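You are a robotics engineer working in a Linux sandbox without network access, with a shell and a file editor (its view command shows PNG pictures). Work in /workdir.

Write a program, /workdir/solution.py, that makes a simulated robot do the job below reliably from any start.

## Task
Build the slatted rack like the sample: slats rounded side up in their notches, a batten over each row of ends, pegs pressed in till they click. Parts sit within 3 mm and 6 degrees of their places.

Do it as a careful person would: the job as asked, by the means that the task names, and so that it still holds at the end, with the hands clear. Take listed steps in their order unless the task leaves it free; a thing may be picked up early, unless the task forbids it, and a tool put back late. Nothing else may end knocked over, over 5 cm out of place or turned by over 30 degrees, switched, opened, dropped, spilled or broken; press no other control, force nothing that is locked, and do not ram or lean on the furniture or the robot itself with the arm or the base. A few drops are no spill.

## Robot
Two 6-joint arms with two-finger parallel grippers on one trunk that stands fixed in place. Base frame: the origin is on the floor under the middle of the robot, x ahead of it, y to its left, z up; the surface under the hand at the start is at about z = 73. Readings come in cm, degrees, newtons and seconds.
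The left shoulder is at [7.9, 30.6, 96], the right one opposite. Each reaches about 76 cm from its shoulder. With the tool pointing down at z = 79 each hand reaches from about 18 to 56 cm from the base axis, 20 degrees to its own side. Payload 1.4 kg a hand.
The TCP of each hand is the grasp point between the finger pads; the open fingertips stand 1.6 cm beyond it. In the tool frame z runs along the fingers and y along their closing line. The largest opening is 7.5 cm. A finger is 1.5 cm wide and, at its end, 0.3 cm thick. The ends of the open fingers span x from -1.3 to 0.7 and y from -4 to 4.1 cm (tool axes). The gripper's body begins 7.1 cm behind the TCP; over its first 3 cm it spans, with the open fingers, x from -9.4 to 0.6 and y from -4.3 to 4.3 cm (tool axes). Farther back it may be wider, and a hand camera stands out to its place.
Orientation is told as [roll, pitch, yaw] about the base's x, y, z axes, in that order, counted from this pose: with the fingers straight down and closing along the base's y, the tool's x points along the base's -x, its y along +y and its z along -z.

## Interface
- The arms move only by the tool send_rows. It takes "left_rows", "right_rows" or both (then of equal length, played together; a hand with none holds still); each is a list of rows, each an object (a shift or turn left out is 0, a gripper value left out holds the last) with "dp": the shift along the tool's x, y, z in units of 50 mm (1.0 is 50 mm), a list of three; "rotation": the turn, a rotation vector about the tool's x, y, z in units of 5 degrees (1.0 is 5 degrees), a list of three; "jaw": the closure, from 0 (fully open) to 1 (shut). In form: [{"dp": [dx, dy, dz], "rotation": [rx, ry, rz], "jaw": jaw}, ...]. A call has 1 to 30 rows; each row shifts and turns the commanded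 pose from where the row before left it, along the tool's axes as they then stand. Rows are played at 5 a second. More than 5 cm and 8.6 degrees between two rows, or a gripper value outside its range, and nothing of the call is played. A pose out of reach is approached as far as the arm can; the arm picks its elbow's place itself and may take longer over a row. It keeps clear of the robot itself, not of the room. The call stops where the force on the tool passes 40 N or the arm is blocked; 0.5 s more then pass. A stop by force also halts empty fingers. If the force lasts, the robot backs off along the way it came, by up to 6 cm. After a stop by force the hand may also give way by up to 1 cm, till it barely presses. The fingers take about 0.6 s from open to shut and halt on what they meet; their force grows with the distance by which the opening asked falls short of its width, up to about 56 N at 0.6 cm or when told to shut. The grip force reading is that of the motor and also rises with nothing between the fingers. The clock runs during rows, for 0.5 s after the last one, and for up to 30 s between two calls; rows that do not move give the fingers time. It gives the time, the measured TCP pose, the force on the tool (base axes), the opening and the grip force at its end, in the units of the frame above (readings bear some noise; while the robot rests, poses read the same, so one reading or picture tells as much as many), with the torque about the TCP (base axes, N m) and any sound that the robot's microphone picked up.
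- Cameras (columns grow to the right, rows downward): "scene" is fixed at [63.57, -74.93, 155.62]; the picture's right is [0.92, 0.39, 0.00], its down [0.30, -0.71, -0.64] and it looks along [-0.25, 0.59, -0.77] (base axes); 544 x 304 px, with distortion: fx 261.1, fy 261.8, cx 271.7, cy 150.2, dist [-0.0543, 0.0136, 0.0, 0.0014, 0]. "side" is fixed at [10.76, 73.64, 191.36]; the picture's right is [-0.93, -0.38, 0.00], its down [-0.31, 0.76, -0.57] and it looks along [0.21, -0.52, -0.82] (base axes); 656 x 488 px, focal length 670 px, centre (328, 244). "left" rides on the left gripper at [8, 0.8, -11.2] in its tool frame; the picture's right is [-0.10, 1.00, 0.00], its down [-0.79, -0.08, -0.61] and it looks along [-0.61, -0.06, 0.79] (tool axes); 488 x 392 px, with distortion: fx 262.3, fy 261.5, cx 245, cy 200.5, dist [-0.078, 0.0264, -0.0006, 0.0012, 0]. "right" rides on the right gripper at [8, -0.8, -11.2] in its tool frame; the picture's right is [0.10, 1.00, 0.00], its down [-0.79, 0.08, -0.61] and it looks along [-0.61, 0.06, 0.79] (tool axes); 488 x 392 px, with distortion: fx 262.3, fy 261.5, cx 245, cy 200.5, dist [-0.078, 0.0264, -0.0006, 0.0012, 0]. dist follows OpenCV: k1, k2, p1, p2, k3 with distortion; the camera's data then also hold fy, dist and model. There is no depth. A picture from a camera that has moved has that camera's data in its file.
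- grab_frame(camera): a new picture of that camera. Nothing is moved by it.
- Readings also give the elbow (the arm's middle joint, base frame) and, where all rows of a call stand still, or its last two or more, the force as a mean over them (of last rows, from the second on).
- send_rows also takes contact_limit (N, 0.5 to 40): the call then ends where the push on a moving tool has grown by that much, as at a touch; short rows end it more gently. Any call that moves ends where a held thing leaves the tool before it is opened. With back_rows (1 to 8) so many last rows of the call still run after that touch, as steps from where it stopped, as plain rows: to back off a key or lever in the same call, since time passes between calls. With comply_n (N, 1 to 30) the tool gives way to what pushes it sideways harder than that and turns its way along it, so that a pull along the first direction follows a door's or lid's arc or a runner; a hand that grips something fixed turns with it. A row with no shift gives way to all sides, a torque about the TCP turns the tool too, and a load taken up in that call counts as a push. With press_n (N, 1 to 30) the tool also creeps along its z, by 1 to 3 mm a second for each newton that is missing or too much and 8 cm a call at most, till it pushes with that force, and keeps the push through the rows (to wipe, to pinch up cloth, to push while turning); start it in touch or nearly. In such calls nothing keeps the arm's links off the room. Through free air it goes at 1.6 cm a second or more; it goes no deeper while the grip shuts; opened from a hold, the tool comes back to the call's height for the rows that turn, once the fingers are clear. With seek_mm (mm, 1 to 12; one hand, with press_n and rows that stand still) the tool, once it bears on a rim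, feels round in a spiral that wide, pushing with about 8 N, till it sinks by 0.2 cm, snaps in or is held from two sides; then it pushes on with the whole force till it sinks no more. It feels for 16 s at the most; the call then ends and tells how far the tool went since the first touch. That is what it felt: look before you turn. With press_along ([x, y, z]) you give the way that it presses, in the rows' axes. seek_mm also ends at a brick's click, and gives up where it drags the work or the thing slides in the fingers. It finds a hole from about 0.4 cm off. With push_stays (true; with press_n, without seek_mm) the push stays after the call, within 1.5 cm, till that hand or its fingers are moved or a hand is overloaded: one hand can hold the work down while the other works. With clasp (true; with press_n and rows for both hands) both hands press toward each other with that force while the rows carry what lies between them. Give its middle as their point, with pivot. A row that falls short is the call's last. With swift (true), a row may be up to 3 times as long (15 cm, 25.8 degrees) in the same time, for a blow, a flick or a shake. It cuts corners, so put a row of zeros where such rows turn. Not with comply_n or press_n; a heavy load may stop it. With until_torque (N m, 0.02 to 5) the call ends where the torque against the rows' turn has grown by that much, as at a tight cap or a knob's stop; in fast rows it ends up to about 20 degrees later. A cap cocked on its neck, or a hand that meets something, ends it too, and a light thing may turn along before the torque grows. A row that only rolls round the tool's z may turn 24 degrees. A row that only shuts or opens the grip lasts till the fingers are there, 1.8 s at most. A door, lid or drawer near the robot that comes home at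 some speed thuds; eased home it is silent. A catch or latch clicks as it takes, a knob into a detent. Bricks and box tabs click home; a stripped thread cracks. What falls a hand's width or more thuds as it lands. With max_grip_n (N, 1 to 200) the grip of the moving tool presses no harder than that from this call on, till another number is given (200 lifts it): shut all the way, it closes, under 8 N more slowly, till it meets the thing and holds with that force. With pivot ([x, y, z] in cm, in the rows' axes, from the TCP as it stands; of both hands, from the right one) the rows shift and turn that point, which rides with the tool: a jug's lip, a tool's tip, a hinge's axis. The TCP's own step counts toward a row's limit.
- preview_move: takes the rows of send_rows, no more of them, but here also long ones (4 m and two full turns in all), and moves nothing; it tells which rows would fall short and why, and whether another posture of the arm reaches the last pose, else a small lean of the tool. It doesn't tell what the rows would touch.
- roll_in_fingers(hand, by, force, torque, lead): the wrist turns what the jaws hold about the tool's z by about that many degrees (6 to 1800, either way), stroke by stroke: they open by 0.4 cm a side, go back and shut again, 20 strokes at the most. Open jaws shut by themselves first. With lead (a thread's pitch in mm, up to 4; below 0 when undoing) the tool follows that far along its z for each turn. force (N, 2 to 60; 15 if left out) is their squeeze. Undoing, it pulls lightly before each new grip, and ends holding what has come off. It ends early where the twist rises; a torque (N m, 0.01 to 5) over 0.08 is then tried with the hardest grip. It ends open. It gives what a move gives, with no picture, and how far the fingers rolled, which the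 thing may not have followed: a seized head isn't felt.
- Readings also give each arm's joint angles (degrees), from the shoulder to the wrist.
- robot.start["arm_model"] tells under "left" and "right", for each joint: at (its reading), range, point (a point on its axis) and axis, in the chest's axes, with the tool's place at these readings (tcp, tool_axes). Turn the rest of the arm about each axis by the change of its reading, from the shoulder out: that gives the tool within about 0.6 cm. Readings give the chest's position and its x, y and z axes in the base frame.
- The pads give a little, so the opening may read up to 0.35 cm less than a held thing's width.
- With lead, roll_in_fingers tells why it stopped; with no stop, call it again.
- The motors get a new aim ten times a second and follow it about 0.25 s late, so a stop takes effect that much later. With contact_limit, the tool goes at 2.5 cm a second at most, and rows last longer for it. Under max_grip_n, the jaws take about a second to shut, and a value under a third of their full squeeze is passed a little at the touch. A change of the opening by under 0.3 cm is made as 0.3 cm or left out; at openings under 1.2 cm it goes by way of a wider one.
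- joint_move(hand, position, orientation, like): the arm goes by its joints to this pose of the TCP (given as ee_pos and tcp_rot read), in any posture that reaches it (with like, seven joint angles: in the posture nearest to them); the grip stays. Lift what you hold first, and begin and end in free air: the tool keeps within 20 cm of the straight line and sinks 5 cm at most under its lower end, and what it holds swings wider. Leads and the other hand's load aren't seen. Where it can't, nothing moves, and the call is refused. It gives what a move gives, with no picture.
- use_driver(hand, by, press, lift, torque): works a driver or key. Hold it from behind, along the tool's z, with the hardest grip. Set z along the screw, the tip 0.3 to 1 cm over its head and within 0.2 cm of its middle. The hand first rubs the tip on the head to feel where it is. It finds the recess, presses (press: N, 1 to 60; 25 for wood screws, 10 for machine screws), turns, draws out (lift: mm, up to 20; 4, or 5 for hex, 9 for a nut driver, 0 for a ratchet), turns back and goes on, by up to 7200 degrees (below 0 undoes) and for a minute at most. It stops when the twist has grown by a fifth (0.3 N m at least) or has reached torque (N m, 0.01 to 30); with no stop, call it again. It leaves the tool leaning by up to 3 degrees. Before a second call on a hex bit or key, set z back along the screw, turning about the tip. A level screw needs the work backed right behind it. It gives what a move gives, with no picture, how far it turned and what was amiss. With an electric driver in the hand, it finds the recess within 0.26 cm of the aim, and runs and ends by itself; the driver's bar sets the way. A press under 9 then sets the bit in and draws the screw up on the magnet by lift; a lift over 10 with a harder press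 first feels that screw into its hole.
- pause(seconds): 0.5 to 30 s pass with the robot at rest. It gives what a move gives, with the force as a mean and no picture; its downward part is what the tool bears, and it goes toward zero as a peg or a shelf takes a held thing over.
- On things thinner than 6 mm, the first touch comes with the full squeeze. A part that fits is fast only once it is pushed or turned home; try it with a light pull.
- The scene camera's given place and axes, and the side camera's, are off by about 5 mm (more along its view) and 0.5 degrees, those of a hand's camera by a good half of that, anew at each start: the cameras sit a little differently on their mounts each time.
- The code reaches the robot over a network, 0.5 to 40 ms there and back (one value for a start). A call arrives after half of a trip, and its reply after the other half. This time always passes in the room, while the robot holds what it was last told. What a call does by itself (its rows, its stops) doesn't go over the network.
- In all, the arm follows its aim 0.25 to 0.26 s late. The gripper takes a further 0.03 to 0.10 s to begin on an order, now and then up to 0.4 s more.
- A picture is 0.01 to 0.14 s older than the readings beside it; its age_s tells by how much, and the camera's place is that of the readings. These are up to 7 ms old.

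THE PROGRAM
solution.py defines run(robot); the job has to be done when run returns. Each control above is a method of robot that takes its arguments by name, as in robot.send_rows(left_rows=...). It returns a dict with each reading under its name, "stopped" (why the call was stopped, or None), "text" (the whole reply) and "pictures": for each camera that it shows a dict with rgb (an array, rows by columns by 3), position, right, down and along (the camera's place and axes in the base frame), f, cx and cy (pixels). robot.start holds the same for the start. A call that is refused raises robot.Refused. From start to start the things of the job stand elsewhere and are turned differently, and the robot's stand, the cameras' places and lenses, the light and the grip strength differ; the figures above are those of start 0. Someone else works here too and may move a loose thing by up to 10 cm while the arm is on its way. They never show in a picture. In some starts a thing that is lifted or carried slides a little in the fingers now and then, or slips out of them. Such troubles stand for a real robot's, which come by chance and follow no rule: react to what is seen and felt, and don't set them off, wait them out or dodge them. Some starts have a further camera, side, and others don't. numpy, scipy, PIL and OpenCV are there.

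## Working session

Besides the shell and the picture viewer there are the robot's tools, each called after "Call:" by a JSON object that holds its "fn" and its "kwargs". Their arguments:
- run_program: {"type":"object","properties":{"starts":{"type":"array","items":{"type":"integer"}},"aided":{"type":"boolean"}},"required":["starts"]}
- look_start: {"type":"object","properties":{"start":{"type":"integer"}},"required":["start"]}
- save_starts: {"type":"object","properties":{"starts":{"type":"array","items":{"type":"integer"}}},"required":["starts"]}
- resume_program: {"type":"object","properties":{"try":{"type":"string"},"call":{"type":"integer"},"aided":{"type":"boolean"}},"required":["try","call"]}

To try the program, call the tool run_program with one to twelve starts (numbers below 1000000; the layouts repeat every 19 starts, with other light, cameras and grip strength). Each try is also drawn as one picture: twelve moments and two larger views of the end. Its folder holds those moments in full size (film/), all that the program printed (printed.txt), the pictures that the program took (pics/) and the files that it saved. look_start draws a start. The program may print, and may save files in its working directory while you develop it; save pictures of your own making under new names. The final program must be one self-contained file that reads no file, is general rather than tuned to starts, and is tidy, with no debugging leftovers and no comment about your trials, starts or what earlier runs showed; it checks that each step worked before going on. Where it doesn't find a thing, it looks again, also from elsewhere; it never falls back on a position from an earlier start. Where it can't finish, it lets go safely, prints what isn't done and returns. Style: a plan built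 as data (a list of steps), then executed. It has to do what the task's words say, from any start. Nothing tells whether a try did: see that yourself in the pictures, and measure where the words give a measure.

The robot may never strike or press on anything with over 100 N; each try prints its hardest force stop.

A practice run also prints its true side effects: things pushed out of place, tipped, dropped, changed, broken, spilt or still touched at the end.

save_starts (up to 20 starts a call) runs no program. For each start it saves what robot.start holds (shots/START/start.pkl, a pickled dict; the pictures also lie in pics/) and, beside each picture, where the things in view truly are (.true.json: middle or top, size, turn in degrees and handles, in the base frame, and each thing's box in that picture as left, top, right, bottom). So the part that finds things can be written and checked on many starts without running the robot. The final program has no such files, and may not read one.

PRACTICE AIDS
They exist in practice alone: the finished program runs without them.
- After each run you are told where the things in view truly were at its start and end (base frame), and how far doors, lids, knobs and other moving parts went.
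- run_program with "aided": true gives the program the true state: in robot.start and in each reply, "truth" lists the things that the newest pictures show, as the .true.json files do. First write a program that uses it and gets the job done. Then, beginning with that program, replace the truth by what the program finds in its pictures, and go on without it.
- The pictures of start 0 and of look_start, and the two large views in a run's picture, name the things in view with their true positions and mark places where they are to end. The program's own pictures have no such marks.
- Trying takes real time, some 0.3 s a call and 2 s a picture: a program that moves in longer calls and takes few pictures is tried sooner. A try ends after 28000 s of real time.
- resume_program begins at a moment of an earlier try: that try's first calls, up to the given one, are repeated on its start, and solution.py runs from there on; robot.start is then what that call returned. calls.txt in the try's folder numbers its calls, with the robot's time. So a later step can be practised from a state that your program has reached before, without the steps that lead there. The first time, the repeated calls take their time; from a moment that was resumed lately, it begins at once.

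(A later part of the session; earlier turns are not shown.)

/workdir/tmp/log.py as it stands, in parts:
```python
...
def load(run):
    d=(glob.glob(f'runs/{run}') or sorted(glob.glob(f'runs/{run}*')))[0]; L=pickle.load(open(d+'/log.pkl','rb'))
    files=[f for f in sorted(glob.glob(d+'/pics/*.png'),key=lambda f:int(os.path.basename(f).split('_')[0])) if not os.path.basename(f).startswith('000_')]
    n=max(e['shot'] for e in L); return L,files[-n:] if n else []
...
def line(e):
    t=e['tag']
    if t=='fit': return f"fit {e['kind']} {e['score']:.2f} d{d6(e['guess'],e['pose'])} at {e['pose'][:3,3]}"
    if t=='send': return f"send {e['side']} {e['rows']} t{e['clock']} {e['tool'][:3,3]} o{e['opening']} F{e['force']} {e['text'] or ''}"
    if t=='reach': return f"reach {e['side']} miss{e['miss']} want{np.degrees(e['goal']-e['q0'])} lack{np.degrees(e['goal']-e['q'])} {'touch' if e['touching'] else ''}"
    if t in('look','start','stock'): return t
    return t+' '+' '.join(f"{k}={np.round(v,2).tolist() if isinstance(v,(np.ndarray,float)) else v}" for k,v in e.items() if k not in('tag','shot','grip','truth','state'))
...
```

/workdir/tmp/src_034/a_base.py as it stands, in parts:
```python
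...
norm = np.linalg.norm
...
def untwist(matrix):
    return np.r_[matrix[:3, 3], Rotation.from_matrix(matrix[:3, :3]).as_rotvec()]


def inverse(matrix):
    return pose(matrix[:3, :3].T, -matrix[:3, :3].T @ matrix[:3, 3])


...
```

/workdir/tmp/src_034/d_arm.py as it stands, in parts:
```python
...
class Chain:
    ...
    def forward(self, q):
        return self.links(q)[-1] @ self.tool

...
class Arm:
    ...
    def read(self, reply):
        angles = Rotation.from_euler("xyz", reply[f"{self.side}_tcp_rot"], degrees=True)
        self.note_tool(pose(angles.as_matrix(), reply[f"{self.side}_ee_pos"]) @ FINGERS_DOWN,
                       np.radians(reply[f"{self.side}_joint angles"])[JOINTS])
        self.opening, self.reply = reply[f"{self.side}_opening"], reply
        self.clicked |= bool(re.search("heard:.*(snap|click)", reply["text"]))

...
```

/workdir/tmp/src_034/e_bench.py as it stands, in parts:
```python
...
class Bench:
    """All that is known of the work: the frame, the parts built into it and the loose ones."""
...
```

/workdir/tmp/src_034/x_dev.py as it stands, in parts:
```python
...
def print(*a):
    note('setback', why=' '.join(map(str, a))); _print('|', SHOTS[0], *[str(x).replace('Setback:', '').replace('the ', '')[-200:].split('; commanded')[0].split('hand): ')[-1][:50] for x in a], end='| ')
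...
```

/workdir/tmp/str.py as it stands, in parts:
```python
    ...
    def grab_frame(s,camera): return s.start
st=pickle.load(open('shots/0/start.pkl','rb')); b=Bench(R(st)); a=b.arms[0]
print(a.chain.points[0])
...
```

View /workdir/tmp/a.png

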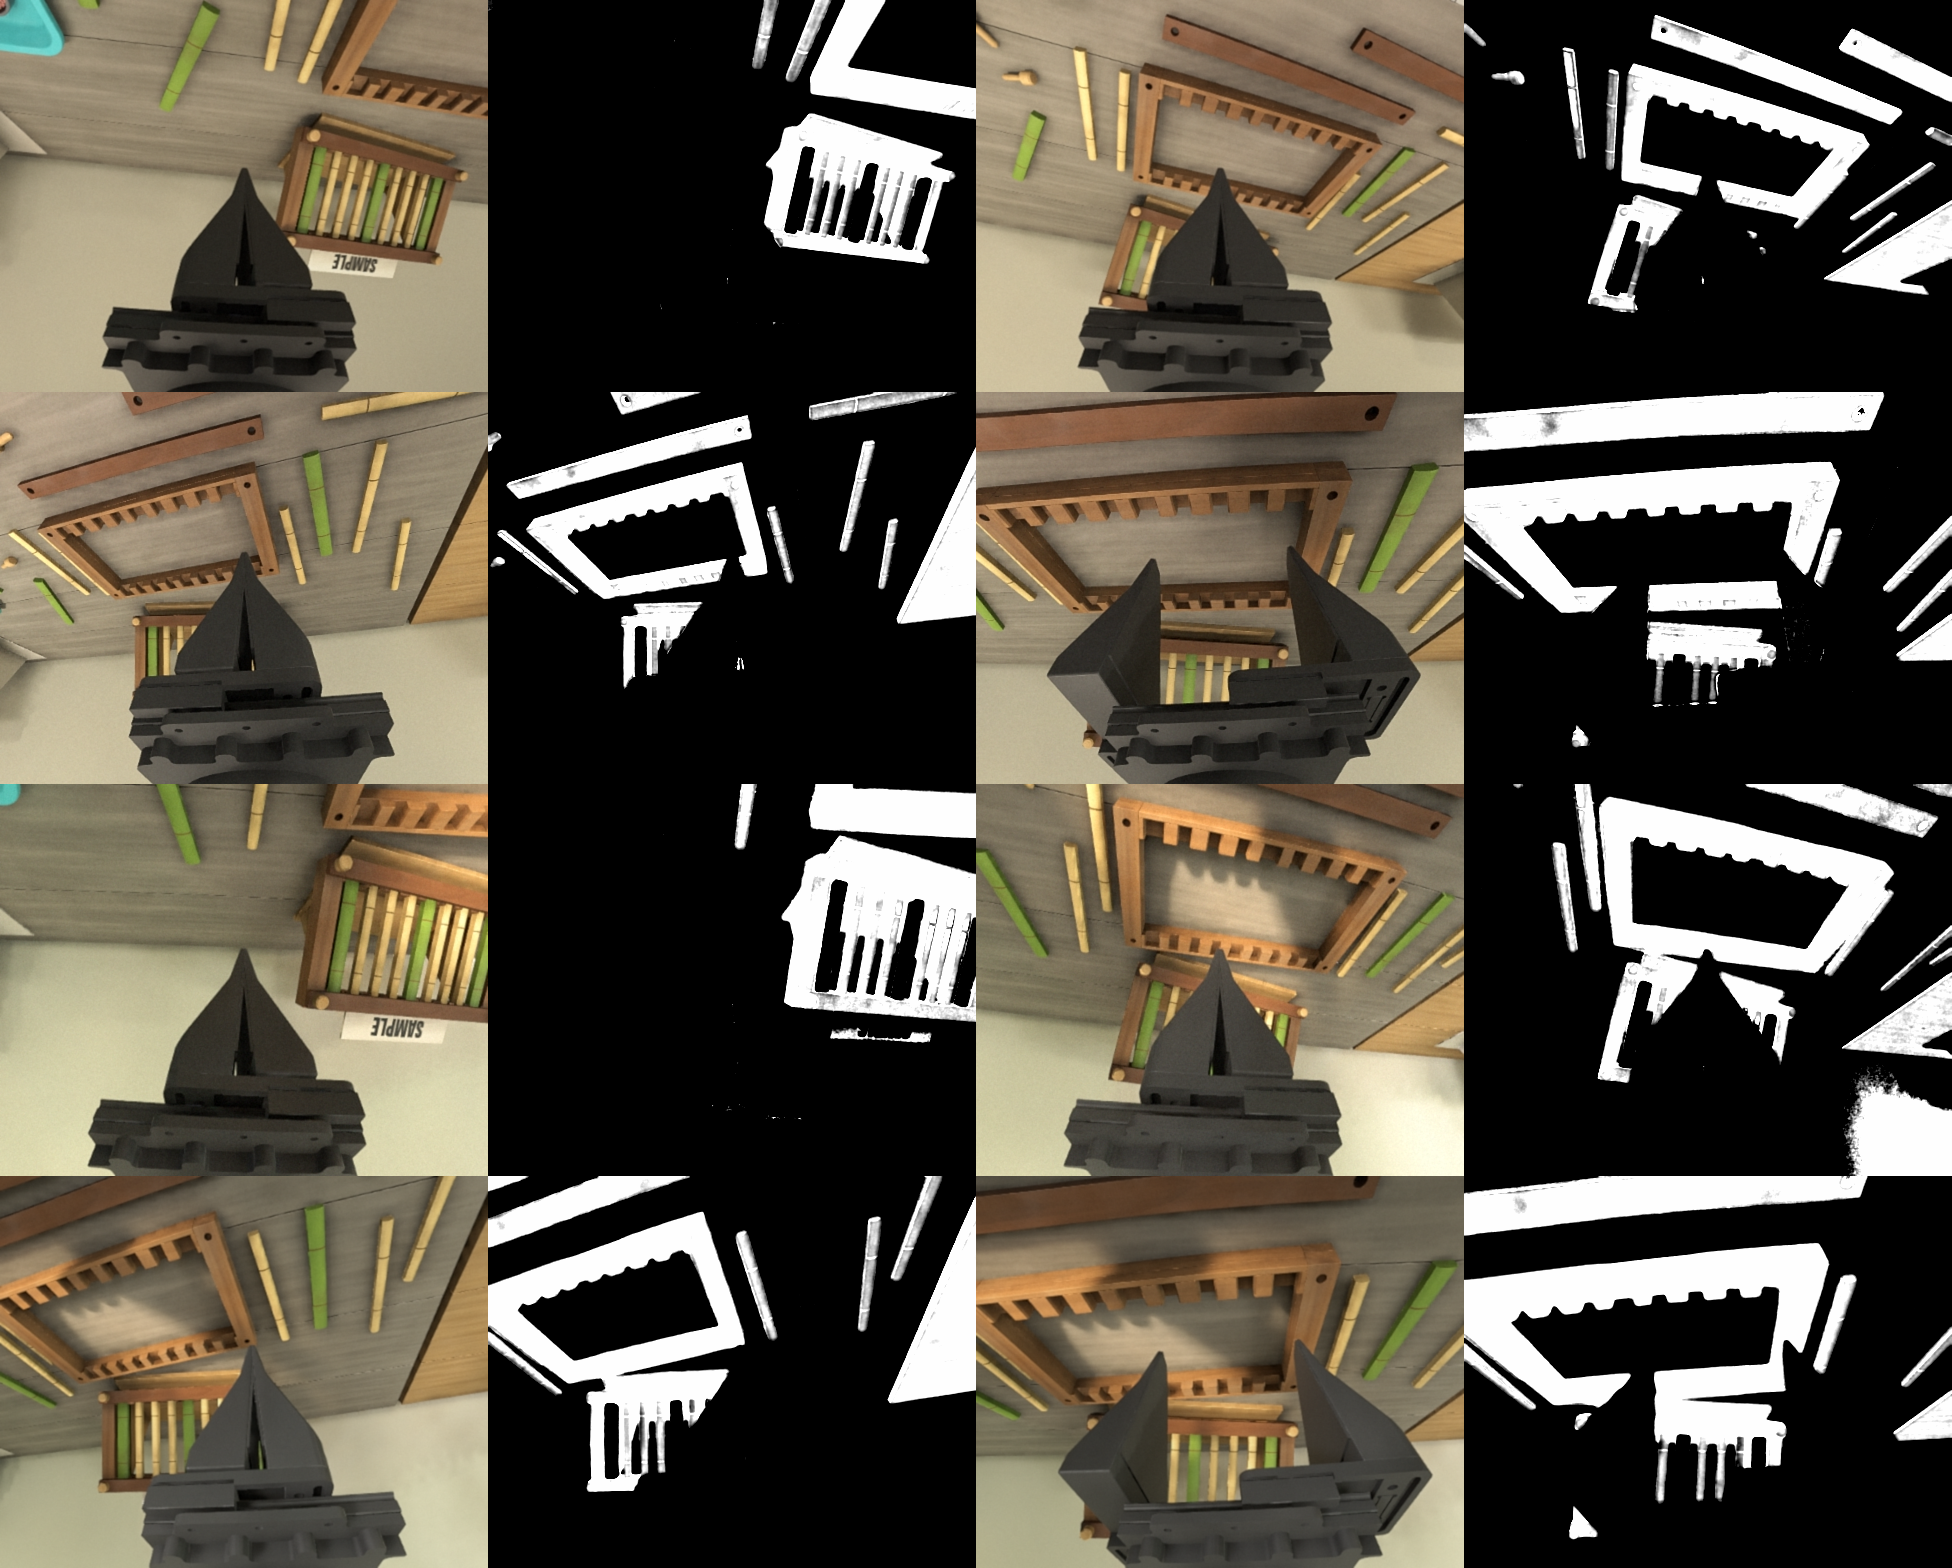

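```bash
cd /workdir && cat > tmp/t2.py <<'EOF'
exec(open('/workdir/tmp/log.py').read().split("if __name__")[0])
np.set_printoptions(precision=1,suppress=True,linewidth=200)
def seg(run,a,b):
    L,_=load(run); print('==',run)
    for e in L:
        if a<=e['shot']<=b:
            if e['tag']=='send': print(e['shot'],'send',e['rows'],e['tool'][:3,3],'F',e['force'],'lag',None if e['aim'] is None else np.degrees(e['aim']-e['q']),[t[:90] for t in e['text'] if 'joints allow' not in t] or '')
            elif e['tag'] in('tip','seat','fetch','relay','setback','press','pushed','home','place','peg','batten','push','steer','peck','seated'): print(e['shot'],line(e)[:200])
if __name__=='__main__':
    a=sys.argv[1:]
    for i in range(0,len(a),3): seg(a[i],int(a[i+1]),int(a[i+2]))
EOF
python tmp/t2.py 034_start18 135 136 034_start20 129 130 034_start24 139 140 | cut -c1-210
```

```text
== 034_start18
135 steer miss=[[-0.31, 0.13, -0.18]]
135 send 5 [60.9 16.4 82.4] F [-3.2, 1.2, 0.6] lag [ 0.5 -0.3  0.8 -0.8  0.7 -0.2] 
135 send 5 [60.4 16.5 82.4] F [-1.8, 0.8, -2.0] lag [ 0.5 -1.5  0.4  0.1  0.2  0.2] 
135 send 6 [60.5 16.4 82.4] F [-3.8, 2.6, 0.1] lag [ 0.3 -0.1  0.7 -0.6  0.5 -0.3] 
135 send 5 [60.9 16.3 82.5] F [4.1, -3.0, -0.8] lag [-0.1 -1.7  1.1 -0.4 -0.3  0.2] 
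136 steer miss=[[0.18, -0.04, -0.03]]
136 send 3 [60.8 16.3 82.5] F [-0.1, 0.1, -0.5] lag [ 0.4 -1.1  0.8 -0.1  0.4 -0.3] 
136 send 2 [60.6 16.4 82.5] F [6.0, -3.0, -0.1] lag [ 0.2 -1.4  0.6  0.2 -0.3  0. ] 
136 send 5 [60.6 16.4 82.5] F [-1.7, 0.3, -0.1] lag [ 0.2  0.2  0.3 -0.1  0.   0.3] 
136 send 7 [60.8 16.3 81.2] F [-0.5, -0.4, 0.8] lag [ 0.1 -0.2  2.1 -1.5 -0.3 -0. ] 
136 tip at=[-0.32, 0.01, -0.66] F=[-0.5, -0.4, 0.8]
136 send 2 [60.9 16.4 81. ] F [-4.6, 1.3, 0.5] lag [-0.1 -0.1  0.5 -0.3 -0.3 -0.2] 
136 send 7 [61.3 16.2 81.7] F [-1.5, 1.7, -0.5] lag [ 0.1 -1.7  2.  -1.7  0.3  0.2] 
136 send 3 [61.6 16.1 82. ] F [4.5, -3.0, 1.4] lag [ 0.1 -1.3  2.  -0.8 -0.3 -0.1] 
136 send 8 [61.6 16.1 81.8] F [-1.1, 0.5, 3.2] lag [ 0.1  0.1  2.5 -0.1 -0.5  0.2] 
136 send 6 [61.6 16.1 81.8] F [2.9, -1.5, 5.1] lag [ 0.  -0.2  2.9 -0.5 -0.5 -0.1] 
136 send 7 [61.6 16.2 81.7] F [-1.9, 0.1, 5.0] lag [-0.   1.2  2.6 -0.9 -0.7  0.3] 
136 send 2 [61.6 16.2 81.8] F [1.8, -0.6, 4.1] lag [ 0.1  0.9  2.5  0.9 -1.1  0.1] 
136 tip at=[0.6, -0.1, -0.06] F=[1.8, -0.6, 4.1]
136 send 3 [61.6 16.2 81.7] F [-0.4, -0.8, 7.7] lag [ 0.1  1.5  3.4  1.6 -2.  -0.2] 
136 send 1 [61.6 16.2 81.7] F [-0.7, 0.9, 6.4] lag [ 0.   1.6  3.3  1.7 -1.9 -0.2] 
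136 tip at=[0.54, -0.11, -0.16] F=[-0.7, 0.9, 6.4]
136 send 2 [61.5 16.  81.6] F [2.7, -1.4, 8.1] lag [ 0.   2.5  3.7  2.7 -2.6 -0. ] 
136 tip at=[0.52, -0.23, -0.22] F=[2.7, -1.4, 8.1]
136 send 3 [61.4 16.1 81.5] F [-2.7, 0.9, 11.3] lag [ 0.3  3.8  4.1  4.1 -3.7 -0.1] 
136 send 1 [61.4 16.1 81.4] F [-3.8, 2.0, 10.8] lag [ 0.1  3.8  3.9  4.2 -3.8 -0.2] 
136 tip at=[0.33, -0.22, -0.43] F=[-3.8, 2.0, 10.8]
136 send 3 [61.3 16.  81.3] F [-1.7, 0.6, 15.6] lag [ 0.1  4.7  5.1  4.5 -5.   0.1] 
136 send 1 [61.3 16.  81.3] F [-2.7, 1.0, 14.5] lag [ 0.1  4.9  4.8  4.7 -4.9  0.3] 
136 tip at=[0.29, -0.34, -0.52] F=[-2.7, 1.0, 14.5]
136 send 3 [61.3 16.  81.3] F [-1.6, 0.3, 17.4] lag [ 0.3  5.9  5.5  4.6 -6.3  0.5] 
136 send 1 [61.3 15.9 81.3] F [0.2, 1.2, 18.2] lag [ 0.2  5.9  5.4  4.7 -6.3  0.4] 
136 tip at=[0.31, -0.4, -0.59] F=[0.2, 1.2, 18.2]
136 send 3 [61.3 15.9 81.3] F [-1.7, 0.9, 15.0] lag [ 0.2  3.3  3.7  3.6 -3.3 -0. ] 
136 send 3 [61.4 16.  81.5] F [-2.9, 0.7, 10.8] lag [ 0.2  3.3  4.   3.4 -3.5 -0.1] 
136 send 2 [61.4 15.9 81.5] F [-1.3, 0.4, 11.2] lag [ 0.3  3.5  3.7  3.8 -3.5  0.1] 
136 send 3 [61.5 15.9 81.6] F [1.0, -1.5, 11.0] lag [ 0.  -0.9  2.5 -1.1 -0.1 -0.1] 
136 send 3 [61.5 16.  81.7] F [0.9, -1.6, 9.1] lag [ 0.1 -0.8  2.4 -0.9 -0.3  0. ] 
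136 send 3 [61.6 16.1 81.7] F [-2.7, 1.3, 6.9] lag [ 0.1 -0.8  2.4 -0.9 -0.6 -0.1] 
136 send 3 [61.6 16.1 81.9] F [-0.7, 0.8, 1.5] lag [ 0.3 -0.5  2.2 -0.7 -0.6  0. ] 
136 send 2 [61.6 16.1 81.8] F [-3.6, 2.1, 1.9] lag [ 0.2 -0.6  2.3 -0.8 -0.6  0.1] 
136 tip at=[0.62, -0.15, 0.01] F=[-3.6, 2.1, 1.9]
136 send 4 [61.6 16.1 81.8] F [-4.8, 0.6, 1.7] lag [-0.3  0.4  2.   0.4 -1.   0.1] 
136 send 3 [61.6 16.1 81.8] F [0.1, -0.6, 3.9] lag [-0.3  0.4  2.8  0.4 -1.  -0.4] 
136 send 3 [61.6 16.1 81.8] F [4.1, -2.6, 5.3] lag [-0.3  0.6  2.8  0.9 -1.2 -0.2] 
136 send 4 [61.6 16.1 81.8] F [0.1, -0.5, 5.0] lag [-0.3  0.8  3.   1.3 -1.3  0.1] 
136 send 3 [61.6 16.2 81.7] F [-1.3, -0.3, 5.5] lag [-0.4  1.   3.1  1.7 -1.6 -0.3] 
136 send 9 [61.6 16.2 81.7] F [0.8, -0.9, 8.7] lag [-0.4  1.8  3.5 -0.  -1.7 -0.1] 
136 send 1 [61.6 16.2 81.7] F [-0.9, 0.0, 6.9] lag [-0.1  1.5  3.   2.  -1.9 -0.1] 
136 tip at=[0.61, -0.1, -0.16] F=[-0.9, 0.0, 6.9]
136 send 3 [61.6 16.1 81.6] F [0.8, 0.9, 8.8] lag [-0.   2.3  3.7  3.  -2.5 -0.2] 
136 send 1 [61.6 16.1 81.6] F [-0.4, 0.4, 9.2] lag [-0.   2.4  3.5  3.2 -2.5 -0. ] 
136 tip at=[0.59, -0.15, -0.24] F=[-0.4, 0.4, 9.2]
136 send 2 [61.5 16.1 81.5] F [-2.4, -1.0, 10.7] lag [-0.   3.2  3.9  4.  -3.3 -0.3] 
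136 tip at=[0.51, -0.16, -0.36] F=[-2.4, -1.0, 10.7]
136 send 3 [61.5 16.1 81.4] F [1.5, -1.4, 15.2] lag [-0.1  4.4  4.7  5.5 -4.5 -0.1] 
136 send 1 [61.3 16.2 81.3] F [-3.4, 1.1, 12.7] lag [-0.1  4.8  3.8  5.9 -4.5 -0.2] 
136 tip at=[0.33, -0.11, -0.51] F=[-3.4, 1.1, 12.7]
136 send 3 [61.4 16.1 81.3] F [1.1, -0.8, 17.0] lag [ 0.1  5.4  5.6  5.6 -5.6  0. ] 
136 send 1 [61.3 16.2 81.3] F [1.8, -0.8, 17.7] lag [ 0.   5.5  5.4  5.8 -5.7  0. ] 
136 tip at=[0.34, -0.14, -0.55] F=[1.8, -0.8, 17.7]
136 send 2 [61.2 16.2 81.1] F [0.9, -0.2, 20.5] lag [ 0.1  6.3  6.   5.6 -6.9  0.4] 
136 tip at=[0.23, -0.16, -0.78] F=[0.9, -0.2, 20.5]
136 send 3 [61.3 16.2 81.2] F [-1.3, 0.3, 17.5] lag [ 0.1  4.1  4.2  5.1 -4.  -0.2] 
136 send 3 [61.4 16.2 81.4] F [0.9, -0.8, 14.3] lag [ 0.   4.3  4.   5.2 -4.1 -0.2] 
136 send 2 [61.4 16.2 81.4] F [-2.8, 1.6, 11.7] lag [ 0.1  4.1  4.3  4.9 -4.1 -0.2] 
136 send 3 [61.5 16.1 81.5] F [2.0, -1.1, 12.5] lag [-0.  -0.3  2.9  0.3 -0.8 -0.1] 
136 send 3 [61.5 16.2 81.6] F [3.1, -1.5, 11.4] lag [-0.1  0.   2.4  0.9 -0.9 -0.1] 
136 send 3 [61.5 16.2 81.7] F [-1.0, 0.9, 5.4] lag [-0.   0.2  2.4  0.8 -1.1 -0.3] 
136 send 3 [61.6 16.2 81.8] F [-3.2, 0.9, 3.6] lag [-0.   0.1  2.6  0.7 -1.3 -0.2] 
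136 send 2 [61.6 16.2 81.8] F [-3.1, 0.1, 4.0] lag [ 0.   0.1  2.6  0.7 -1.3 -0.2] 
136 tip at=[0.69, -0.02, -0.06] F=[-3.1, 0.1, 4.0]
136 send 6 [61.7 16.2 81.7] F [-3.9, 1.2, 4.8] lag [-0.3  1.7  1.2  2.3 -1.4  0.4] 
136 send 4 [61.7 16.2 81.7] F [-3.3, 2.1, 4.0] lag [ 0.3  1.2  2.3  1.5 -1.1  0.1] 
136 send 4 [61.7 16.2 81.7] F [-1.1, -0.1, 7.1] lag [-0.   1.7  2.8  2.1 -1.7 -0.1] 
136 send 6 [61.7 16.2 81.7] F [-4.1, 1.4, 4.3] lag [ 0.1  1.7  2.4  2.  -1.8  0.1] 
136 send 3 [61.7 16.2 81.7] F [1.9, -1.7, 8.7] lag [ 0.   2.2  2.6  2.9 -2.   0.2] 
136 send 8 [61.7 16.2 81.6] F [-3.5, 0.0, 9.8] lag [-0.   3.   2.9  0.3 -2.2  0.2] 
136 send 2 [61.7 16.2 81.7] F [1.8, -0.4, 7.4] lag [ 0.   2.1  3.6  2.3 -2.2 -0.1] 
136 tip at=[0.67, -0.04, -0.2] F=[1.8, -0.4, 7.4]
136 send 2 [61.6 16.2 81.5] F [0.0, -0.2, 10.3] lag [ 0.   3.1  3.5  3.8 -2.9 -0. ] 
136 tip at=[0.6, -0.05, -0.32] F=[0.0, -0.2, 10.3]
136 send 2 [61.6 16.2 81.5] F [2.1, -1.9, 13.5] lag [-0.   3.8  4.4  4.4 -3.7 -0.2] 
136 tip at=[0.57, -0.07, -0.38] F=[2.1, -1.9, 13.5]
136 send 3 [61.5 16.2 81.4] F [-0.8, -0.8, 15.0] lag [ 0.   5.1  4.7  5.7 -4.9 -0.2] 
136 send 1 [61.5 16.2 81.3] F [0.1, -0.6, 16.3] lag [ 0.   5.2  4.6  5.9 -4.8 -0.1] 
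136 tip at=[0.39, -0.05, -0.51] F=[0.1, -0.6, 16.3]
136 send 3 [61.4 16.2 81.3] F [1.4, -0.5, 18.5] lag [ 0.   6.4  5.   6.8 -6.2 -0.1] 
136 send 1 [61.4 16.2 81.2] F [-1.9, 1.6, 17.6] lag [ 0.   6.1  5.6  6.3 -6.1  0. ] 
136 tip at=[0.34, -0.06, -0.63] F=[-1.9, 1.6, 17.6]
136 send 3 [61.3 16.2 81. ] F [-0.1, -0.7, 21.0] lag [ 0.1  7.2  5.7  6.5 -7.3  0.5] 
136 tip at=[0.19, -0.07, -0.9] F=[-0.1, -0.7, 21.0]
136 send 3 [61.8 16.4 81.8] F [-1.7, -1.1, 2.9] lag None ['stopped in row 3 (left hand): the arm was blocked; the commanded pose is now the measured ']
136 setback why=Setback: stopped in row 3 (left hand): the arm was blocked; the commanded pose is now the measured one
136 send 30 [45.   8.3 82.1] F [-0.7, 1.0, -0.1] lag [ 21.3   6.9   9.    9.   -0.2 -55.4] 
136 send 30 [36.1  3.8 79.2] F [1.0, -1.5, -0.1] lag [  4.2   1.7   2.2   1.6   0.1 -10.8] 
136 send 9 [34.2  2.8 78.4] F [0.6, 0.4, 0.9] lag [ 0.3  0.6  0.4  0.3  0.1 -0.5] 
136 send 7 [34.6  2.7 75.9] F [-3.0, 4.4, 5.1] lag [-0.2  1.3  0.5 -3.7  0.5 -0.2] 
136 send 18 [34.7  2.7 76. ] F [-4.2, 4.5, 7.8] lag [-0.2  1.9  0.  -4.9  0.3 -0.1] 
136 send 3 [34.6  2.8 76.1] F [-3.3, 4.4, 7.9] lag [-0.3  1.8  0.3 -5.6  0.2 -0. ] 
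136 send 11 [33.9  3.9 80.2] F [0.2, -2.2, -1.9] lag [-0.  -1.   0.2  0.7 -0.2 -0. ] 
136 send 27 [28.2 35.6 98.2] F [2.8, 0.5, 0.3] lag [-0.2 -0.6  0.2 -0.2 -0.5  0.4] 
136 send 2 [ 29.  -36.2  98.8] F [-0.4, 0.3, 1.4] lag [ 0.4  0.3  0.5 -0.6 -0.2  0.6] 
136 send 2 [28.  35.7 97.5] F [-2.4, -1.1, -1.3] lag [ 0.3  0.1 -0.9  0.3  0.6  0.4] 
136 send 3 [ 27.1 -42.2  95.1] F [-0.4, 0.4, 0.8] lag [-0.   0.6  1.1 -1.   0.1 -0. ] 
== 034_start20
129 steer miss=[[-0.2, 0.03, -0.2]]
129 send 3 [ 67.  -15.9  82.1] F [-0.9, -0.3, 0.4] lag [-0.   0.   0.6 -0.2  0.8  0.3] 
129 send 5 [ 66.7 -16.1  81.8] F [4.4, 2.7, -0.2] lag [ 0.  -0.5 -1.   0.3  0.3  0. ] 
129 send 3 [ 67.2 -15.9  84. ] F [-3.9, -1.3, 0.3] lag [ 0.3 -0.2  1.8 -1.1  0.6 -0.1] 
129 send 8 [ 66.9 -15.9  81.8] F [-5.4, -1.3, 0.1] lag [-0.1 -0.1  1.6 -1.   0.1 -0. ] 
130 steer miss=[[-0.01, 0.09, -0.4]]
130 send 7 [ 67.  -16.   82.1] F [2.7, 1.2, -0.5] lag [ 0.4 -1.4  1.2 -0.6  0.7  0.4] 
130 send 2 [ 67.2 -15.9  82.8] F [5.4, 1.7, -0.3] lag [ 0.3 -1.3  2.1 -1.2  0.1  0.3] 
130 send 4 [ 67.  -15.9  82.2] F [0.0, -0.6, 0.5] lag [ 0.2 -0.8 -0.2 -0.1  0.7  0. ] 
130 send 7 [ 66.8 -15.9  81.8] F [3.2, 1.2, -0.1] lag [-0.   0.7 -1.3  0.8  0.2  0. ] 
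130 send 7 [ 67.1 -16.   83.6] F [-6.8, -1.6, -0.5] lag [-0.1 -0.4  0.7 -0.9  0.7 -0. ] 
130 send 9 [ 67.  -16.   82.1] F [1.6, 0.6, 0.8] lag [ 0.1  0.   1.  -0.6  0.2 -0.1] 
130 send 11 [ 67.3 -15.9  81.7] F [4.1, 1.5, 0.8] lag [ 0.1 -0.9  1.8 -1.   0.4 -0.1] 
130 tip at=[3.28, -0.55, 0.14] F=[4.1, 1.5, 0.8]
130 send 8 [ 67.4 -15.8  83.2] F [-1.1, -0.3, -0.8] lag [ 0.1 -0.1 -1.8  1.2  0.5  0.2] 
130 send 8 [ 67.5 -16.2  83. ] F [-5.8, -1.1, 1.0] lag [-0.   0.6  0.2  0.2  0.1 -0.3] 
130 send 6 [ 67.4 -16.3  81.8] F [4.9, 2.4, -0.2] lag [ 0.4 -0.2  0.4  0.4 -0.  -0.1] 
130 send 6 [ 66.9 -16.2  82.4] F [-3.0, -1.1, -1.1] lag [ 0.3 -0.7 -0.5  0.4 -0.2 -0.2] 
130 send 4 [ 67.8 -15.9  83.8] F [1.0, 0.2, 0.2] lag [-0.2  0.6  1.3 -0.6 -0.1 -0. ] 
130 send 8 [ 67.3 -16.1  81.6] F [-4.1, -1.7, 0.3] lag [-0.1  0.8 -1.9  1.7  0.2  0.3] 
130 send 6 [ 67.6 -16.2  81.3] F [0.0, 0.0, 0.8] lag [ 0.2  1.  -0.1  0.8  0.6 -0.2] 
130 tip at=[3.62, -0.29, -0.29] F=[0.0, 0.0, 0.8]
130 send 10 [ 68.1 -16.   83.8] F [3.5, 1.5, 0.3] lag [ 0.2 -1.   2.9 -1.3  0.4  0.1] 
130 send 14 [ 66.7 -15.8  82.4] F [4.4, 1.8, -1.4] lag [ 0.4 -1.   0.7 -0.6  0.8  0.1] 
130 send 10 [ 67.2 -15.7  81. ] F [4.8, 1.9, 1.9] lag [ 0.3  0.7 -0.4  2.1 -0.1  0.1] 
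130 tip at=[3.22, -0.69, -0.58] F=[4.8, 1.9, 1.9]
130 send 19 [ 64.  -16.   81.1] F [4.1, 1.4, -1.0] lag [ 0.4 -0.5 -0.5  0.5  0.1  0.6] 
130 send 5 [ 63.8 -16.   81. ] F [-5.8, -3.2, 0.5] lag [ 0.4  0.9 -0.9  0.4 -0.1  0.2] 
130 send 2 [ 64.3 -15.7  81.4] F [-5.4, -3.2, 0.4] lag [ 0.4  0.6  0.4 -0.5 -0.1 -0.2] 
130 send 8 [ 64.1 -15.7  81. ] F [3.4, 0.9, -0.3] lag [ 0.3 -0.7  0.1  0.2  0.3 -0. ] 
130 send 5 [ 63.7 -15.9  80.9] F [0.3, -0.9, -0.3] lag [ 0.3  0.5  0.3 -0.3  1.   0.1] 
130 send 3 [ 64.  -15.8  80.7] F [0.5, 1.1, 0.7] lag [ 0.3  1.1  0.5 -0.4  1.   0.1] 
130 send 2 [ 63.8 -15.8  80.4] F [2.4, 0.3, 2.2] lag [ 0.2  1.2  0.9  0.9 -0.5 -0.1] 
130 tip at=[-0.36, -0.16, -1.18] F=[2.4, 0.3, 2.2]
130 send 3 [ 63.7 -15.8  80.3] F [-0.5, -0.9, 4.8] lag [ 0.3  2.4  1.1  3.1 -1.4  0.2] 
130 send 1 [ 63.7 -15.8  80.3] F [0.7, 0.5, 5.1] lag [ 0.2  2.4  1.1  3.1 -1.6  0.2] 
130 tip at=[-0.42, -0.13, -1.32] F=[0.7, 0.5, 5.1]
130 send 3 [ 63.7 -15.8  80.1] F [0.2, 0.6, 5.3] lag [ 0.2  3.1  1.8  4.1 -2.4 -0. ] 
130 send 1 [ 63.6 -15.8  80. ] F [1.2, -0.2, 5.9] lag [ 0.2  2.9  2.   3.9 -2.3 -0.1] 
130 tip at=[-0.53, -0.14, -1.64] F=[1.2, -0.2, 5.9]
130 send 3 [ 63.5 -15.8  79.5] F [-2.4, -1.5, 6.5] lag [ 0.2  4.1  2.3  5.3 -3.5  0.2] 
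130 send 2 [ 63.5 -15.7  79.4] F [2.0, 1.7, 9.6] lag [ 0.1  4.1  2.2  5.5 -3.5  0.1] 
130 tip at=[-0.68, -0.24, -2.16] F=[2.0, 1.7, 9.6]
130 send 3 [ 63.5 -15.6  79.3] F [-0.1, -0.3, 10.9] lag [ 0.3  5.3  3.1  4.9 -5.4  0.6] 
130 send 1 [ 63.5 -15.6  79.3] F [-0.4, -0.1, 11.9] lag [ 0.3  5.3  3.1  5.  -5.4  0.7] 
130 tip at=[-0.73, -0.34, -2.29] F=[-0.4, -0.1, 11.9]
130 send 3 [ 63.4 -15.6  79.1] F [-2.7, -2.3, 13.7] lag [ 0.4  6.4  3.4  5.1 -7.1  1.1] 
130 send 1 [ 63.5 -15.6  79.1] F [-2.8, -1.9, 14.7] lag [ 0.4  6.4  3.4  5.3 -7.   1.1] 
130 tip at=[-0.76, -0.39, -2.49] F=[-2.8, -1.9, 14.7]
130 send 3 [ 63.5 -15.6  79. ] F [-1.9, 0.1, 18.6] lag [ 0.6  7.5  3.6  5.7 -8.7  1.6] 
130 send 1 [ 63.6 -15.8  78.7] F [0.4, -0.2, -0.3] lag None ['heard: snap', 'stopped in row 1 (right hand): the arm was blocked; the commanded pose is now the measured']
130 setback why=Setback: stopped in row 1 (right hand): the arm was blocked; the commanded pose is now the measured one
130 send 3 [ 63.6 -15.7  78.7] F [-2.2, -0.6, 0.5] lag None 
130 send 20 [ 29.1 -36.1  99.2] F [2.1, -0.3, 1.8] lag [ 0.  -0.4  0.5  0.3 -0.2 -0.3] 
130 send 2 [28.7 36.1 98.6] F [-0.2, 0.0, -0.5] lag [-0.3  0.4 -1.3  0.8  0.4 -0.5] 
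130 send 3 [ 26.9 -41.9  95.1] F [-1.1, 1.6, 0.6] lag [-0.4  1.1  0.2 -0.4  0.3 -0.6] 
== 034_start24
139 steer miss=[[-0.14, -0.06, -0.04]]
139 send 3 [ 63.9 -18.5  81.6] F [4.3, -0.5, -0.8] lag [ 0.3 -1.6  1.5 -0.5  0.9  0.1] 
139 send 7 [ 64.  -18.6  81.8] F [-1.8, 1.1, -0.4] lag [-0.1 -1.2  3.2 -2.1  0.9  0.2] 
139 send 3 [ 63.9 -18.5  81.6] F [2.1, -0.7, -0.5] lag [ 0.3 -2.5  3.8 -2.6  0.6  0.4] 
139 send 4 [ 64.  -18.6  81.6] F [-2.5, -0.1, -0.1] lag [-0.1 -2.6  3.5 -2.2  0.9  0.5] 
140 steer miss=[[-0.12, 0.03, -0.52]]
140 send 4 [ 63.7 -18.7  81.8] F [4.8, -1.0, -1.6] lag [-0.3 -2.1  2.3 -1.4 -0.4  0.5] 
140 send 5 [ 63.9 -18.7  82.1] F [2.5, -0.7, 0.7] lag [-0.3 -1.   2.3 -1.1 -0.2  0.1] 
140 send 3 [ 63.9 -18.7  82.1] F [-2.7, 1.9, -0.1] lag [-0.1 -1.1  3.  -2.1  0.7  0.3] 
140 send 8 [ 63.9 -18.7  80.8] F [-3.1, 1.0, 1.7] lag [-0.1 -0.6  2.4 -1.9 -0.3  0.3] 
140 tip at=[-0.16, 0.07, -0.64] F=[-3.1, 1.0, 1.7]
140 send 2 [ 64.1 -18.6  80.9] F [-4.0, -0.2, 1.0] lag [ 0.3 -0.5  1.8 -1.   0.2  0.4] 
140 send 4 [ 64.1 -18.7  80.5] F [-4.3, 1.2, 1.7] lag [-0.2 -1.   3.3 -2.3  0.3  0.5] 
140 send 3 [ 64.1 -18.7  80.4] F [-0.1, 0.8, 3.1] lag [-0.1  0.   2.5  0.2  2.6  0.1] 
140 send 1 [ 64.1 -18.7  80.4] F [-2.5, 0.2, 1.7] lag [-0.1  0.1  2.4  0.3  2.6 -0. ] 
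140 tip at=[0.01, -0.03, -1.11] F=[-2.5, 0.2, 1.7]
140 send 3 [ 64.1 -18.7  80. ] F [2.2, -0.3, 2.1] lag [-0.   0.7  3.5  0.8  4.4  0.2] 
140 send 1 [ 64.1 -18.7  79.7] F [4.4, 1.0, 2.2] lag [-0.   0.2  4.1  0.5  4.   0.4] 
140 tip at=[0.01, 0.05, -1.74] F=[4.4, 1.0, 2.2]
140 send 3 [ 64.1 -18.7  79.5] F [-2.9, 1.4, 6.8] lag [-0.   1.5  4.3  0.7  6.2  0. ] 
140 send 1 [ 64.1 -18.7  79.5] F [-1.8, 1.2, 6.8] lag [-0.1  1.2  4.8  0.3  6.1 -0. ] 
140 tip at=[-0.01, 0.07, -2.0] F=[-1.8, 1.2, 6.8]
140 send 3 [ 64.1 -18.7  79.3] F [4.0, -1.4, 8.4] lag [0.  2.4 5.5 1.  9.2 0.4] 
140 send 3 [ 64.  -18.7  79.2] F [2.5, -1.1, 8.6] lag [0.1 2.5 4.9 1.5 9.2 0.3] 
140 tip at=[-0.06, 0.11, -2.29] F=[2.5, -1.1, 8.6]
140 send 3 [ 64.  -18.7  79.1] F [1.1, -0.2, 11.2] lag [-0.   3.8  5.7  2.  12.2  0.1] 
140 send 3 [ 64.2 -18.7  78.7] F [1.2, -1.1, 1.9] lag None ['heard: snap', 'stopped in row 3 (right hand): the arm was blocked; the commanded pose is now the measured']
140 setback why=Setback: stopped in row 3 (right hand): the arm was blocked; the commanded pose is now the measured one
140 send 3 [ 64.  -18.7  78.6] F [-2.7, -0.1, 0.9] lag None 
140 send 26 [ 28.6 -36.   98.5] F [2.0, -1.1, 1.5] lag [-0.3 -0.4  0.4  0.4  0.4 -0.4] 
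140 send 2 [29.  36.2 99.2] F [0.3, 0.9, 0.4] lag [ 0.2 -0.7  1.3 -0.9  0.2  0.6] 
140 send 3 [ 26.6 -41.8  94.7] F [-0.2, 0.5, 0.2] lag [-0.3  0.5  0.7 -0.5  0.6 -0.6] 
```

```bash
cd /workdir && cat > tmp/blk2.py <<'EOF'
exec(open('/workdir/tmp/log.py').read().split("if __name__")[0])
np.set_printoptions(precision=1,suppress=True,linewidth=200)
class R:
    class Refused(Exception): pass
    def __init__(s,st): s.start=st
    def grab_frame(s,camera): return s.start
st=pickle.load(open('shots/0/start.pkl','rb')); b=Bench(R(st)); ch={a.side:a.chain for a in b.arms}
rows=[]
for f in sorted(glob.glob('runs/0[23]*/log.pkl')):
    L=pickle.load(open(f,'rb'))
    if not L or not isinstance(L[0],dict): continue
    S=[e for e in L if e['tag']=='send']
    def dev(e):
        c=ch[e['side']]; A,B=c.forward(e['aim']),c.forward(e['q']); return norm(A[:3,3]-B[:3,3]),np.degrees(norm(untwist(inverse(A)@B)[3:]))
    for i,e in enumerate(S):
        txt=' '.join(e.get('text') or [])
        if 'blocked' in txt and S[i-1].get('aim') is not None:
            p=S[i-1]; print(f.split('/')[1],e['shot'],'prev dev',np.array(dev(p)),'lag',np.degrees(p['aim']-p['q']),'q',np.degrees(p['q']).round(0),'F',p['force'],txt[txt.index('stopped in'):][:75],'snap' in txt)
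        elif e.get('aim') is not None and e['rows']<=3 and norm(e['force'])>10 and i+1<len(S): rows.append((*dev(e),f.split('/')[1],e['shot'],np.degrees(e['aim']-e['q']),e['force']))
for k in (0,1):
    print('top',k)
    for r in sorted(rows,key=lambda r:-r[k])[:14]: print(np.array(r[:2]),*r[2:])
for j in (1,2,3,4):
    print('joint',j)
    for r in sorted(rows,key=lambda r:-abs(r[4][j]))[:5]: print(np.array(r[:2]),*r[2:])
EOF
python tmp/blk2.py | cut -c1-250
```

```text
022_start0 39 prev dev [ 9.8 15.1] lag [-0.   5.3  1.1  8.6  1.7  0. ] q [ 33.  74.  40.  22.  70. -22.] F [1.0, 0.2, 11.0] stopped in row 7 (right hand): the arm was blocked; the commanded pose is n False
023_start0 16 prev dev [34.1 31.5] lag [  0.9 -68.5  49.8 -12.7   1.8  -1.1] q [ 31. 118.   2.  88.  91.  12.] F [3.0, 1.4, -0.4] stopped in row 30 (right hand): the arm was blocked (hand on something outs False
024_start0 25 prev dev [10.3 15.7] lag [-0.   5.4  1.5  8.8  0.9  0.3] q [36. 71. 45. 18. 82. -9.] F [-2.7, -1.9, 6.3] stopped in row 3 (right hand): the arm was blocked; the commanded pose is n False
027_start1 148 prev dev [11.6 17.6] lag [-0.   5.9  3.3  8.4  0.6  0.3] q [ 12.  70.  44.  28.  85. -10.] F [-3.1, -0.1, 10.5] stopped in row 3 (left hand): the arm was blocked; the commanded pose is no False
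027_start1 157 prev dev [10.1 15.5] lag [ 0.1  5.1  2.4  8.1 -0.9  0.3] q [14. 65. 53. 18. 97.  4.] F [1.2, 0.4, 9.2] stopped in row 3 (left hand): the arm was blocked (hand on something outsid False
027_start1 166 prev dev [ 9.9 15.2] lag [-0.1  4.7  2.6  7.9 -0.7 -0. ] q [14. 64. 53. 18. 96.  4.] F [-2.5, 0.6, 9.0] stopped in row 3 (left hand): the arm was blocked (hand on something outsid False
027_start1 175 prev dev [10.1 15.1] lag [-0.   4.8  2.9  7.4 -0.6  0.1] q [14. 64. 54. 17. 96.  4.] F [-4.0, 1.2, 7.1] stopped in row 3 (left hand): the arm was blocked (hand on something outsid False
027_start1 184 prev dev [10.1 15.7] lag [ 0.   4.6  2.9  8.1 -1.  -0.1] q [14. 64. 55. 16. 96.  4.] F [2.3, -1.5, 9.3] stopped in row 3 (left hand): the arm was blocked (hand on something outsid False
027_start1 193 prev dev [10.2 15.5] lag [ 0.   4.7  3.2  7.6 -0.7  0.2] q [14. 64. 54. 17. 97.  4.] F [-0.4, -0.1, 9.0] stopped in row 3 (left hand): the arm was blocked (hand on something outsid False
027_start1 202 prev dev [ 7.6 11.9] lag [ 0.   3.6  1.7  6.6 -0.5  0. ] q [14. 64. 55. 16. 96.  3.] F [0.9, 0.1, 7.5] stopped in row 3 (left hand): the arm was blocked (hand on something outsid False
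027_start5 159 prev dev [11.2 16.8] lag [-0.5  4.9  7.   4.2  4.9 -0.1] q [  9.  69.  43.  44.  62. -39.] F [-2.9, 0.4, 15.0] stopped in row 1 (left hand): the arm was blocked; the commanded pose is no False
029_start1 9 prev dev [5.  7.3] lag [-0.2  2.1  1.9  3.3 -0.3 -0.1] q [14. 64. 53. 19. 96.  4.] F [0.5, -0.4, 8.7] stopped in row 4 (left hand): the arm was blocked (hand on something outsid False
030_start1 9 prev dev [2.  1.9] lag [-0.1  1.5  0.5 -0.2  0.5  0.5] q [13. 64. 53. 19. 96.  3.] F [0.1, 0.0, 1.6] stopped in row 20 (left hand): the arm was blocked (hand on something outsi False
031_start1 9 prev dev [10.1 15.5] lag [-0.   4.9  2.5  8.2 -0.4  0. ] q [14. 64. 54. 16. 96.  4.] F [1.7, -0.5, 8.4] stopped in row 3 (left hand): the arm was blocked (hand on something outsid False
032_start1 17 prev dev [11.  16.5] lag [-0.5  6.   2.6  7.9 -0.3 -0.1] q [14. 68. 48. 25. 96.  4.] F [0.4, -1.5, 13.3] stopped in row 3 (left hand): the arm was blocked; the commanded pose is no False
033_start1 18 prev dev [13.6 18.2] lag [-1.5  8.2  3.3  6.5  1.7 -0.7] q [13. 70. 44. 26. 96.  4.] F [-7.7, -1.5, 18.2] stopped in row 3 (left hand): the arm was blocked; the commanded pose is no False
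034_start15 315 prev dev [13.1 17.7] lag [-0.1  7.   4.9  5.7  2.3 -0.7] q [ 16.  65.  54.  21.  81. -12.] F [-3.7, -0.1, 17.5] stopped in row 3 (left hand): the arm was blocked; the commanded pose is no False
034_start16 152 prev dev [11.4 12.6] lag [ 1.2  9.5  4.7 -2.3 -4.3  1.1] q [39. 59. 64. 43. 99. 36.] F [-3.0, 5.3, 28.5] stopped in row 7 (left hand): the arm was blocked (hand on something outsid False
034_start18 136 prev dev [13.2 20.6] lag [ 0.1  7.2  5.7  6.5 -7.3  0.5] q [ 21.  63.  52.  41. 124.  53.] F [-0.1, -0.7, 21.0] stopped in row 3 (left hand): the arm was blocked; the commanded pose is no False
034_start20 130 prev dev [12.8 18.2] lag [ 0.6  7.5  3.6  5.7 -8.7  1.6] q [ 23.  65.  56.  26. 129.  47.] F [-1.9, 0.1, 18.6] stopped in row 1 (right hand): the arm was blocked; the commanded pose is n True
034_start24 140 prev dev [10.4 16.8] lag [-0.   3.8  5.7  2.  12.2  0.1] q [ -5.  85.  38.  43.  30. 109.] F [1.1, -0.2, 11.2] stopped in row 3 (right hand): the arm was blocked; the commanded pose is n True
top 0
[14.8 21.1] 034_start18 164 [-0.2  9.   4.9  6.7  6.  -1.8] [-4.2, 3.1, 24.2]
[14.5 23.5] 034_start17 100 [  0.1   9.9   4.9   4.5 -13.7   0.3] [1.3, 1.6, 26.4]
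[13.9 19.7] 034_start18 164 [-0.3  8.4  4.8  6.1  5.4 -1.8] [-4.4, 3.6, 23.0]
[13.9 19.5] 034_start18 164 [-0.3  8.6  4.6  6.   5.4 -1.8] [-4.3, 3.9, 23.2]
[13.9 19.9] 034_start24 204 [ 0.  10.2  4.9  4.8 -0.7  0.1] [-2.1, -0.9, 26.2]
[13.9 19.6] 034_start18 164 [-0.3  8.5  4.5  6.2  5.4 -1.9] [-3.3, 3.6, 23.4]
[13.9 19.8] 034_start18 164 [-0.2  8.4  4.6  6.4  5.5 -1.7] [-2.6, 2.9, 23.4]
[13.8 22.4] 034_start17 100 [  0.1   9.2   4.5   4.4 -13.3   0.1] [0.5, 0.9, 22.9]
[13.7 22.5] 034_start17 100 [  0.    9.3   4.3   4.6 -13.3  -0.1] [1.3, 1.5, 23.6]
[13.6 20.6] 027_start8 161 [ 0.1  9.5  4.9  6.1 -2.7  0.6] [-2.7, 0.9, 25.6]
[13.6 18.2] 033_start1 18 [-1.5  8.2  3.4  6.4  1.8 -0.7] [-5.8, -1.8, 19.9]
[13.6 20.2] 027_start8 141 [ 0.2  9.6  4.7  5.9 -2.5  0.7] [-1.8, 2.0, 26.0]
[13.6 18.2] 033_start1 18 [-1.5  8.2  3.3  6.5  1.7 -0.7] [-7.7, -1.5, 18.2]
[13.5 20.5] 027_start8 181 [ 0.1  9.6  4.6  6.3 -2.5  0.7] [-0.2, 0.9, 25.7]
top 1
[14.5 23.5] 034_start17 100 [  0.1   9.9   4.9   4.5 -13.7   0.3] [1.3, 1.6, 26.4]
[10.6 23.3] 034_start15 342 [  0.3   5.    2.9   4.6 -19.7  -0. ] [-0.7, -0.3, 21.0]
[10.5 23.2] 034_start15 342 [  0.4   5.    2.6   4.6 -19.7  -0.1] [1.0, 0.3, 20.7]
[13.7 22.5] 034_start17 100 [  0.    9.3   4.3   4.6 -13.3  -0.1] [1.3, 1.5, 23.6]
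[13.8 22.4] 034_start17 100 [  0.1   9.2   4.5   4.4 -13.3   0.1] [0.5, 0.9, 22.9]
[13.5 21.7] 034_start17 100 [ -0.1   9.    4.8   3.9 -12.7   0.1] [-0.2, -0.9, 24.0]
[13.5 21.6] 034_start17 100 [ -0.    8.9   5.    3.8 -12.6   0.1] [0.3, -0.2, 25.0]
[ 9.8 21.5] 034_start15 342 [  0.2   4.8   2.3   4.  -18.5   0.2] [0.1, -0.1, 19.2]
[ 9.8 21.4] 034_start15 342 [  0.2   4.8   2.4   3.6 -18.5  -0. ] [1.1, -0.1, 16.4]
[14.8 21.1] 034_start18 164 [-0.2  9.   4.9  6.7  6.  -1.8] [-4.2, 3.1, 24.2]
[13.2 20.6] 034_start18 136 [ 0.1  7.2  5.7  6.5 -7.3  0.5] [-0.1, -0.7, 21.0]
[13.6 20.6] 027_start8 161 [ 0.1  9.5  4.9  6.1 -2.7  0.6] [-2.7, 0.9, 25.6]
[13.5 20.5] 027_start8 181 [ 0.1  9.6  4.6  6.3 -2.5  0.7] [-0.2, 0.9, 25.7]
[13.6 20.2] 027_start8 141 [ 0.2  9.6  4.7  5.9 -2.5  0.7] [-1.8, 2.0, 26.0]
joint 1
[13.9 19.9] 034_start24 204 [ 0.  10.2  4.9  4.8 -0.7  0.1] [-2.1, -0.9, 26.2]
[14.5 23.5] 034_start17 100 [  0.1   9.9   4.9   4.5 -13.7   0.3] [1.3, 1.6, 26.4]
[13.6 20.2] 027_start8 141 [ 0.2  9.6  4.7  5.9 -2.5  0.7] [-1.8, 2.0, 26.0]
[13.5 20.5] 027_start8 181 [ 0.1  9.6  4.6  6.3 -2.5  0.7] [-0.2, 0.9, 25.7]
[13.6 20.6] 027_start8 161 [ 0.1  9.5  4.9  6.1 -2.7  0.6] [-2.7, 0.9, 25.6]
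joint 2
[11.2 16.8] 027_start5 159 [-0.5  4.9  7.   4.2  4.9 -0.1] [-2.9, 0.4, 15.0]
[12.4 18.8] 034_start15 414 [-0.   7.4  6.5  4.9 -1.1  0.2] [0.2, 1.0, 21.9]
[12.  18.3] 034_start15 414 [-0.   6.9  6.5  4.9 -1.1  0.1] [-1.5, -0.6, 19.2]
[10.6 16.3] 034_start15 414 [ 0.1  5.9  6.1  4.4 -0.8  0.1] [-0.6, 0.5, 17.7]
[ 8.1 12. ] 034_start15 414 [ 0.1  3.5  6.   2.5 -0.6  0.1] [1.7, -1.1, 12.3]
joint 3
[11.6 17.6] 027_start1 148 [-0.   5.9  3.3  8.4  0.6  0.3] [-3.1, -0.1, 10.5]
[5.6 3. ] 034_start15 346 [ 1.5  6.   3.  -7.9 -3.1  0.8] [2.0, -5.0, 24.1]
[11.  16.5] 032_start1 17 [-0.5  6.   2.6  7.9 -0.3 -0.1] [0.4, -1.5, 13.3]
[11.1 16.5] 032_start1 17 [-0.4  6.   2.7  7.8 -0.1  0. ] [1.1, -1.6, 13.5]
[ 6.6 12.7] 034_start21 169 [ 0.2  3.   1.9  7.4 -3.7  0.8] [-1.0, -1.3, 11.7]
joint 4
[10.5 23.2] 034_start15 342 [  0.4   5.    2.6   4.6 -19.7  -0.1] [1.0, 0.3, 20.7]
[10.6 23.3] 034_start15 342 [  0.3   5.    2.9   4.6 -19.7  -0. ] [-0.7, -0.3, 21.0]
[ 9.8 21.4] 034_start15 342 [  0.2   4.8   2.4   3.6 -18.5  -0. ] [1.1, -0.1, 16.4]
[ 9.8 21.5] 034_start15 342 [  0.2   4.8   2.3   4.  -18.5   0.2] [0.1, -0.1, 19.2]
[ 8.4 18.4] 034_start15 342 [  0.2   4.1   1.9   3.6 -15.8   0.3] [0.5, 0.6, 16.5]
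```

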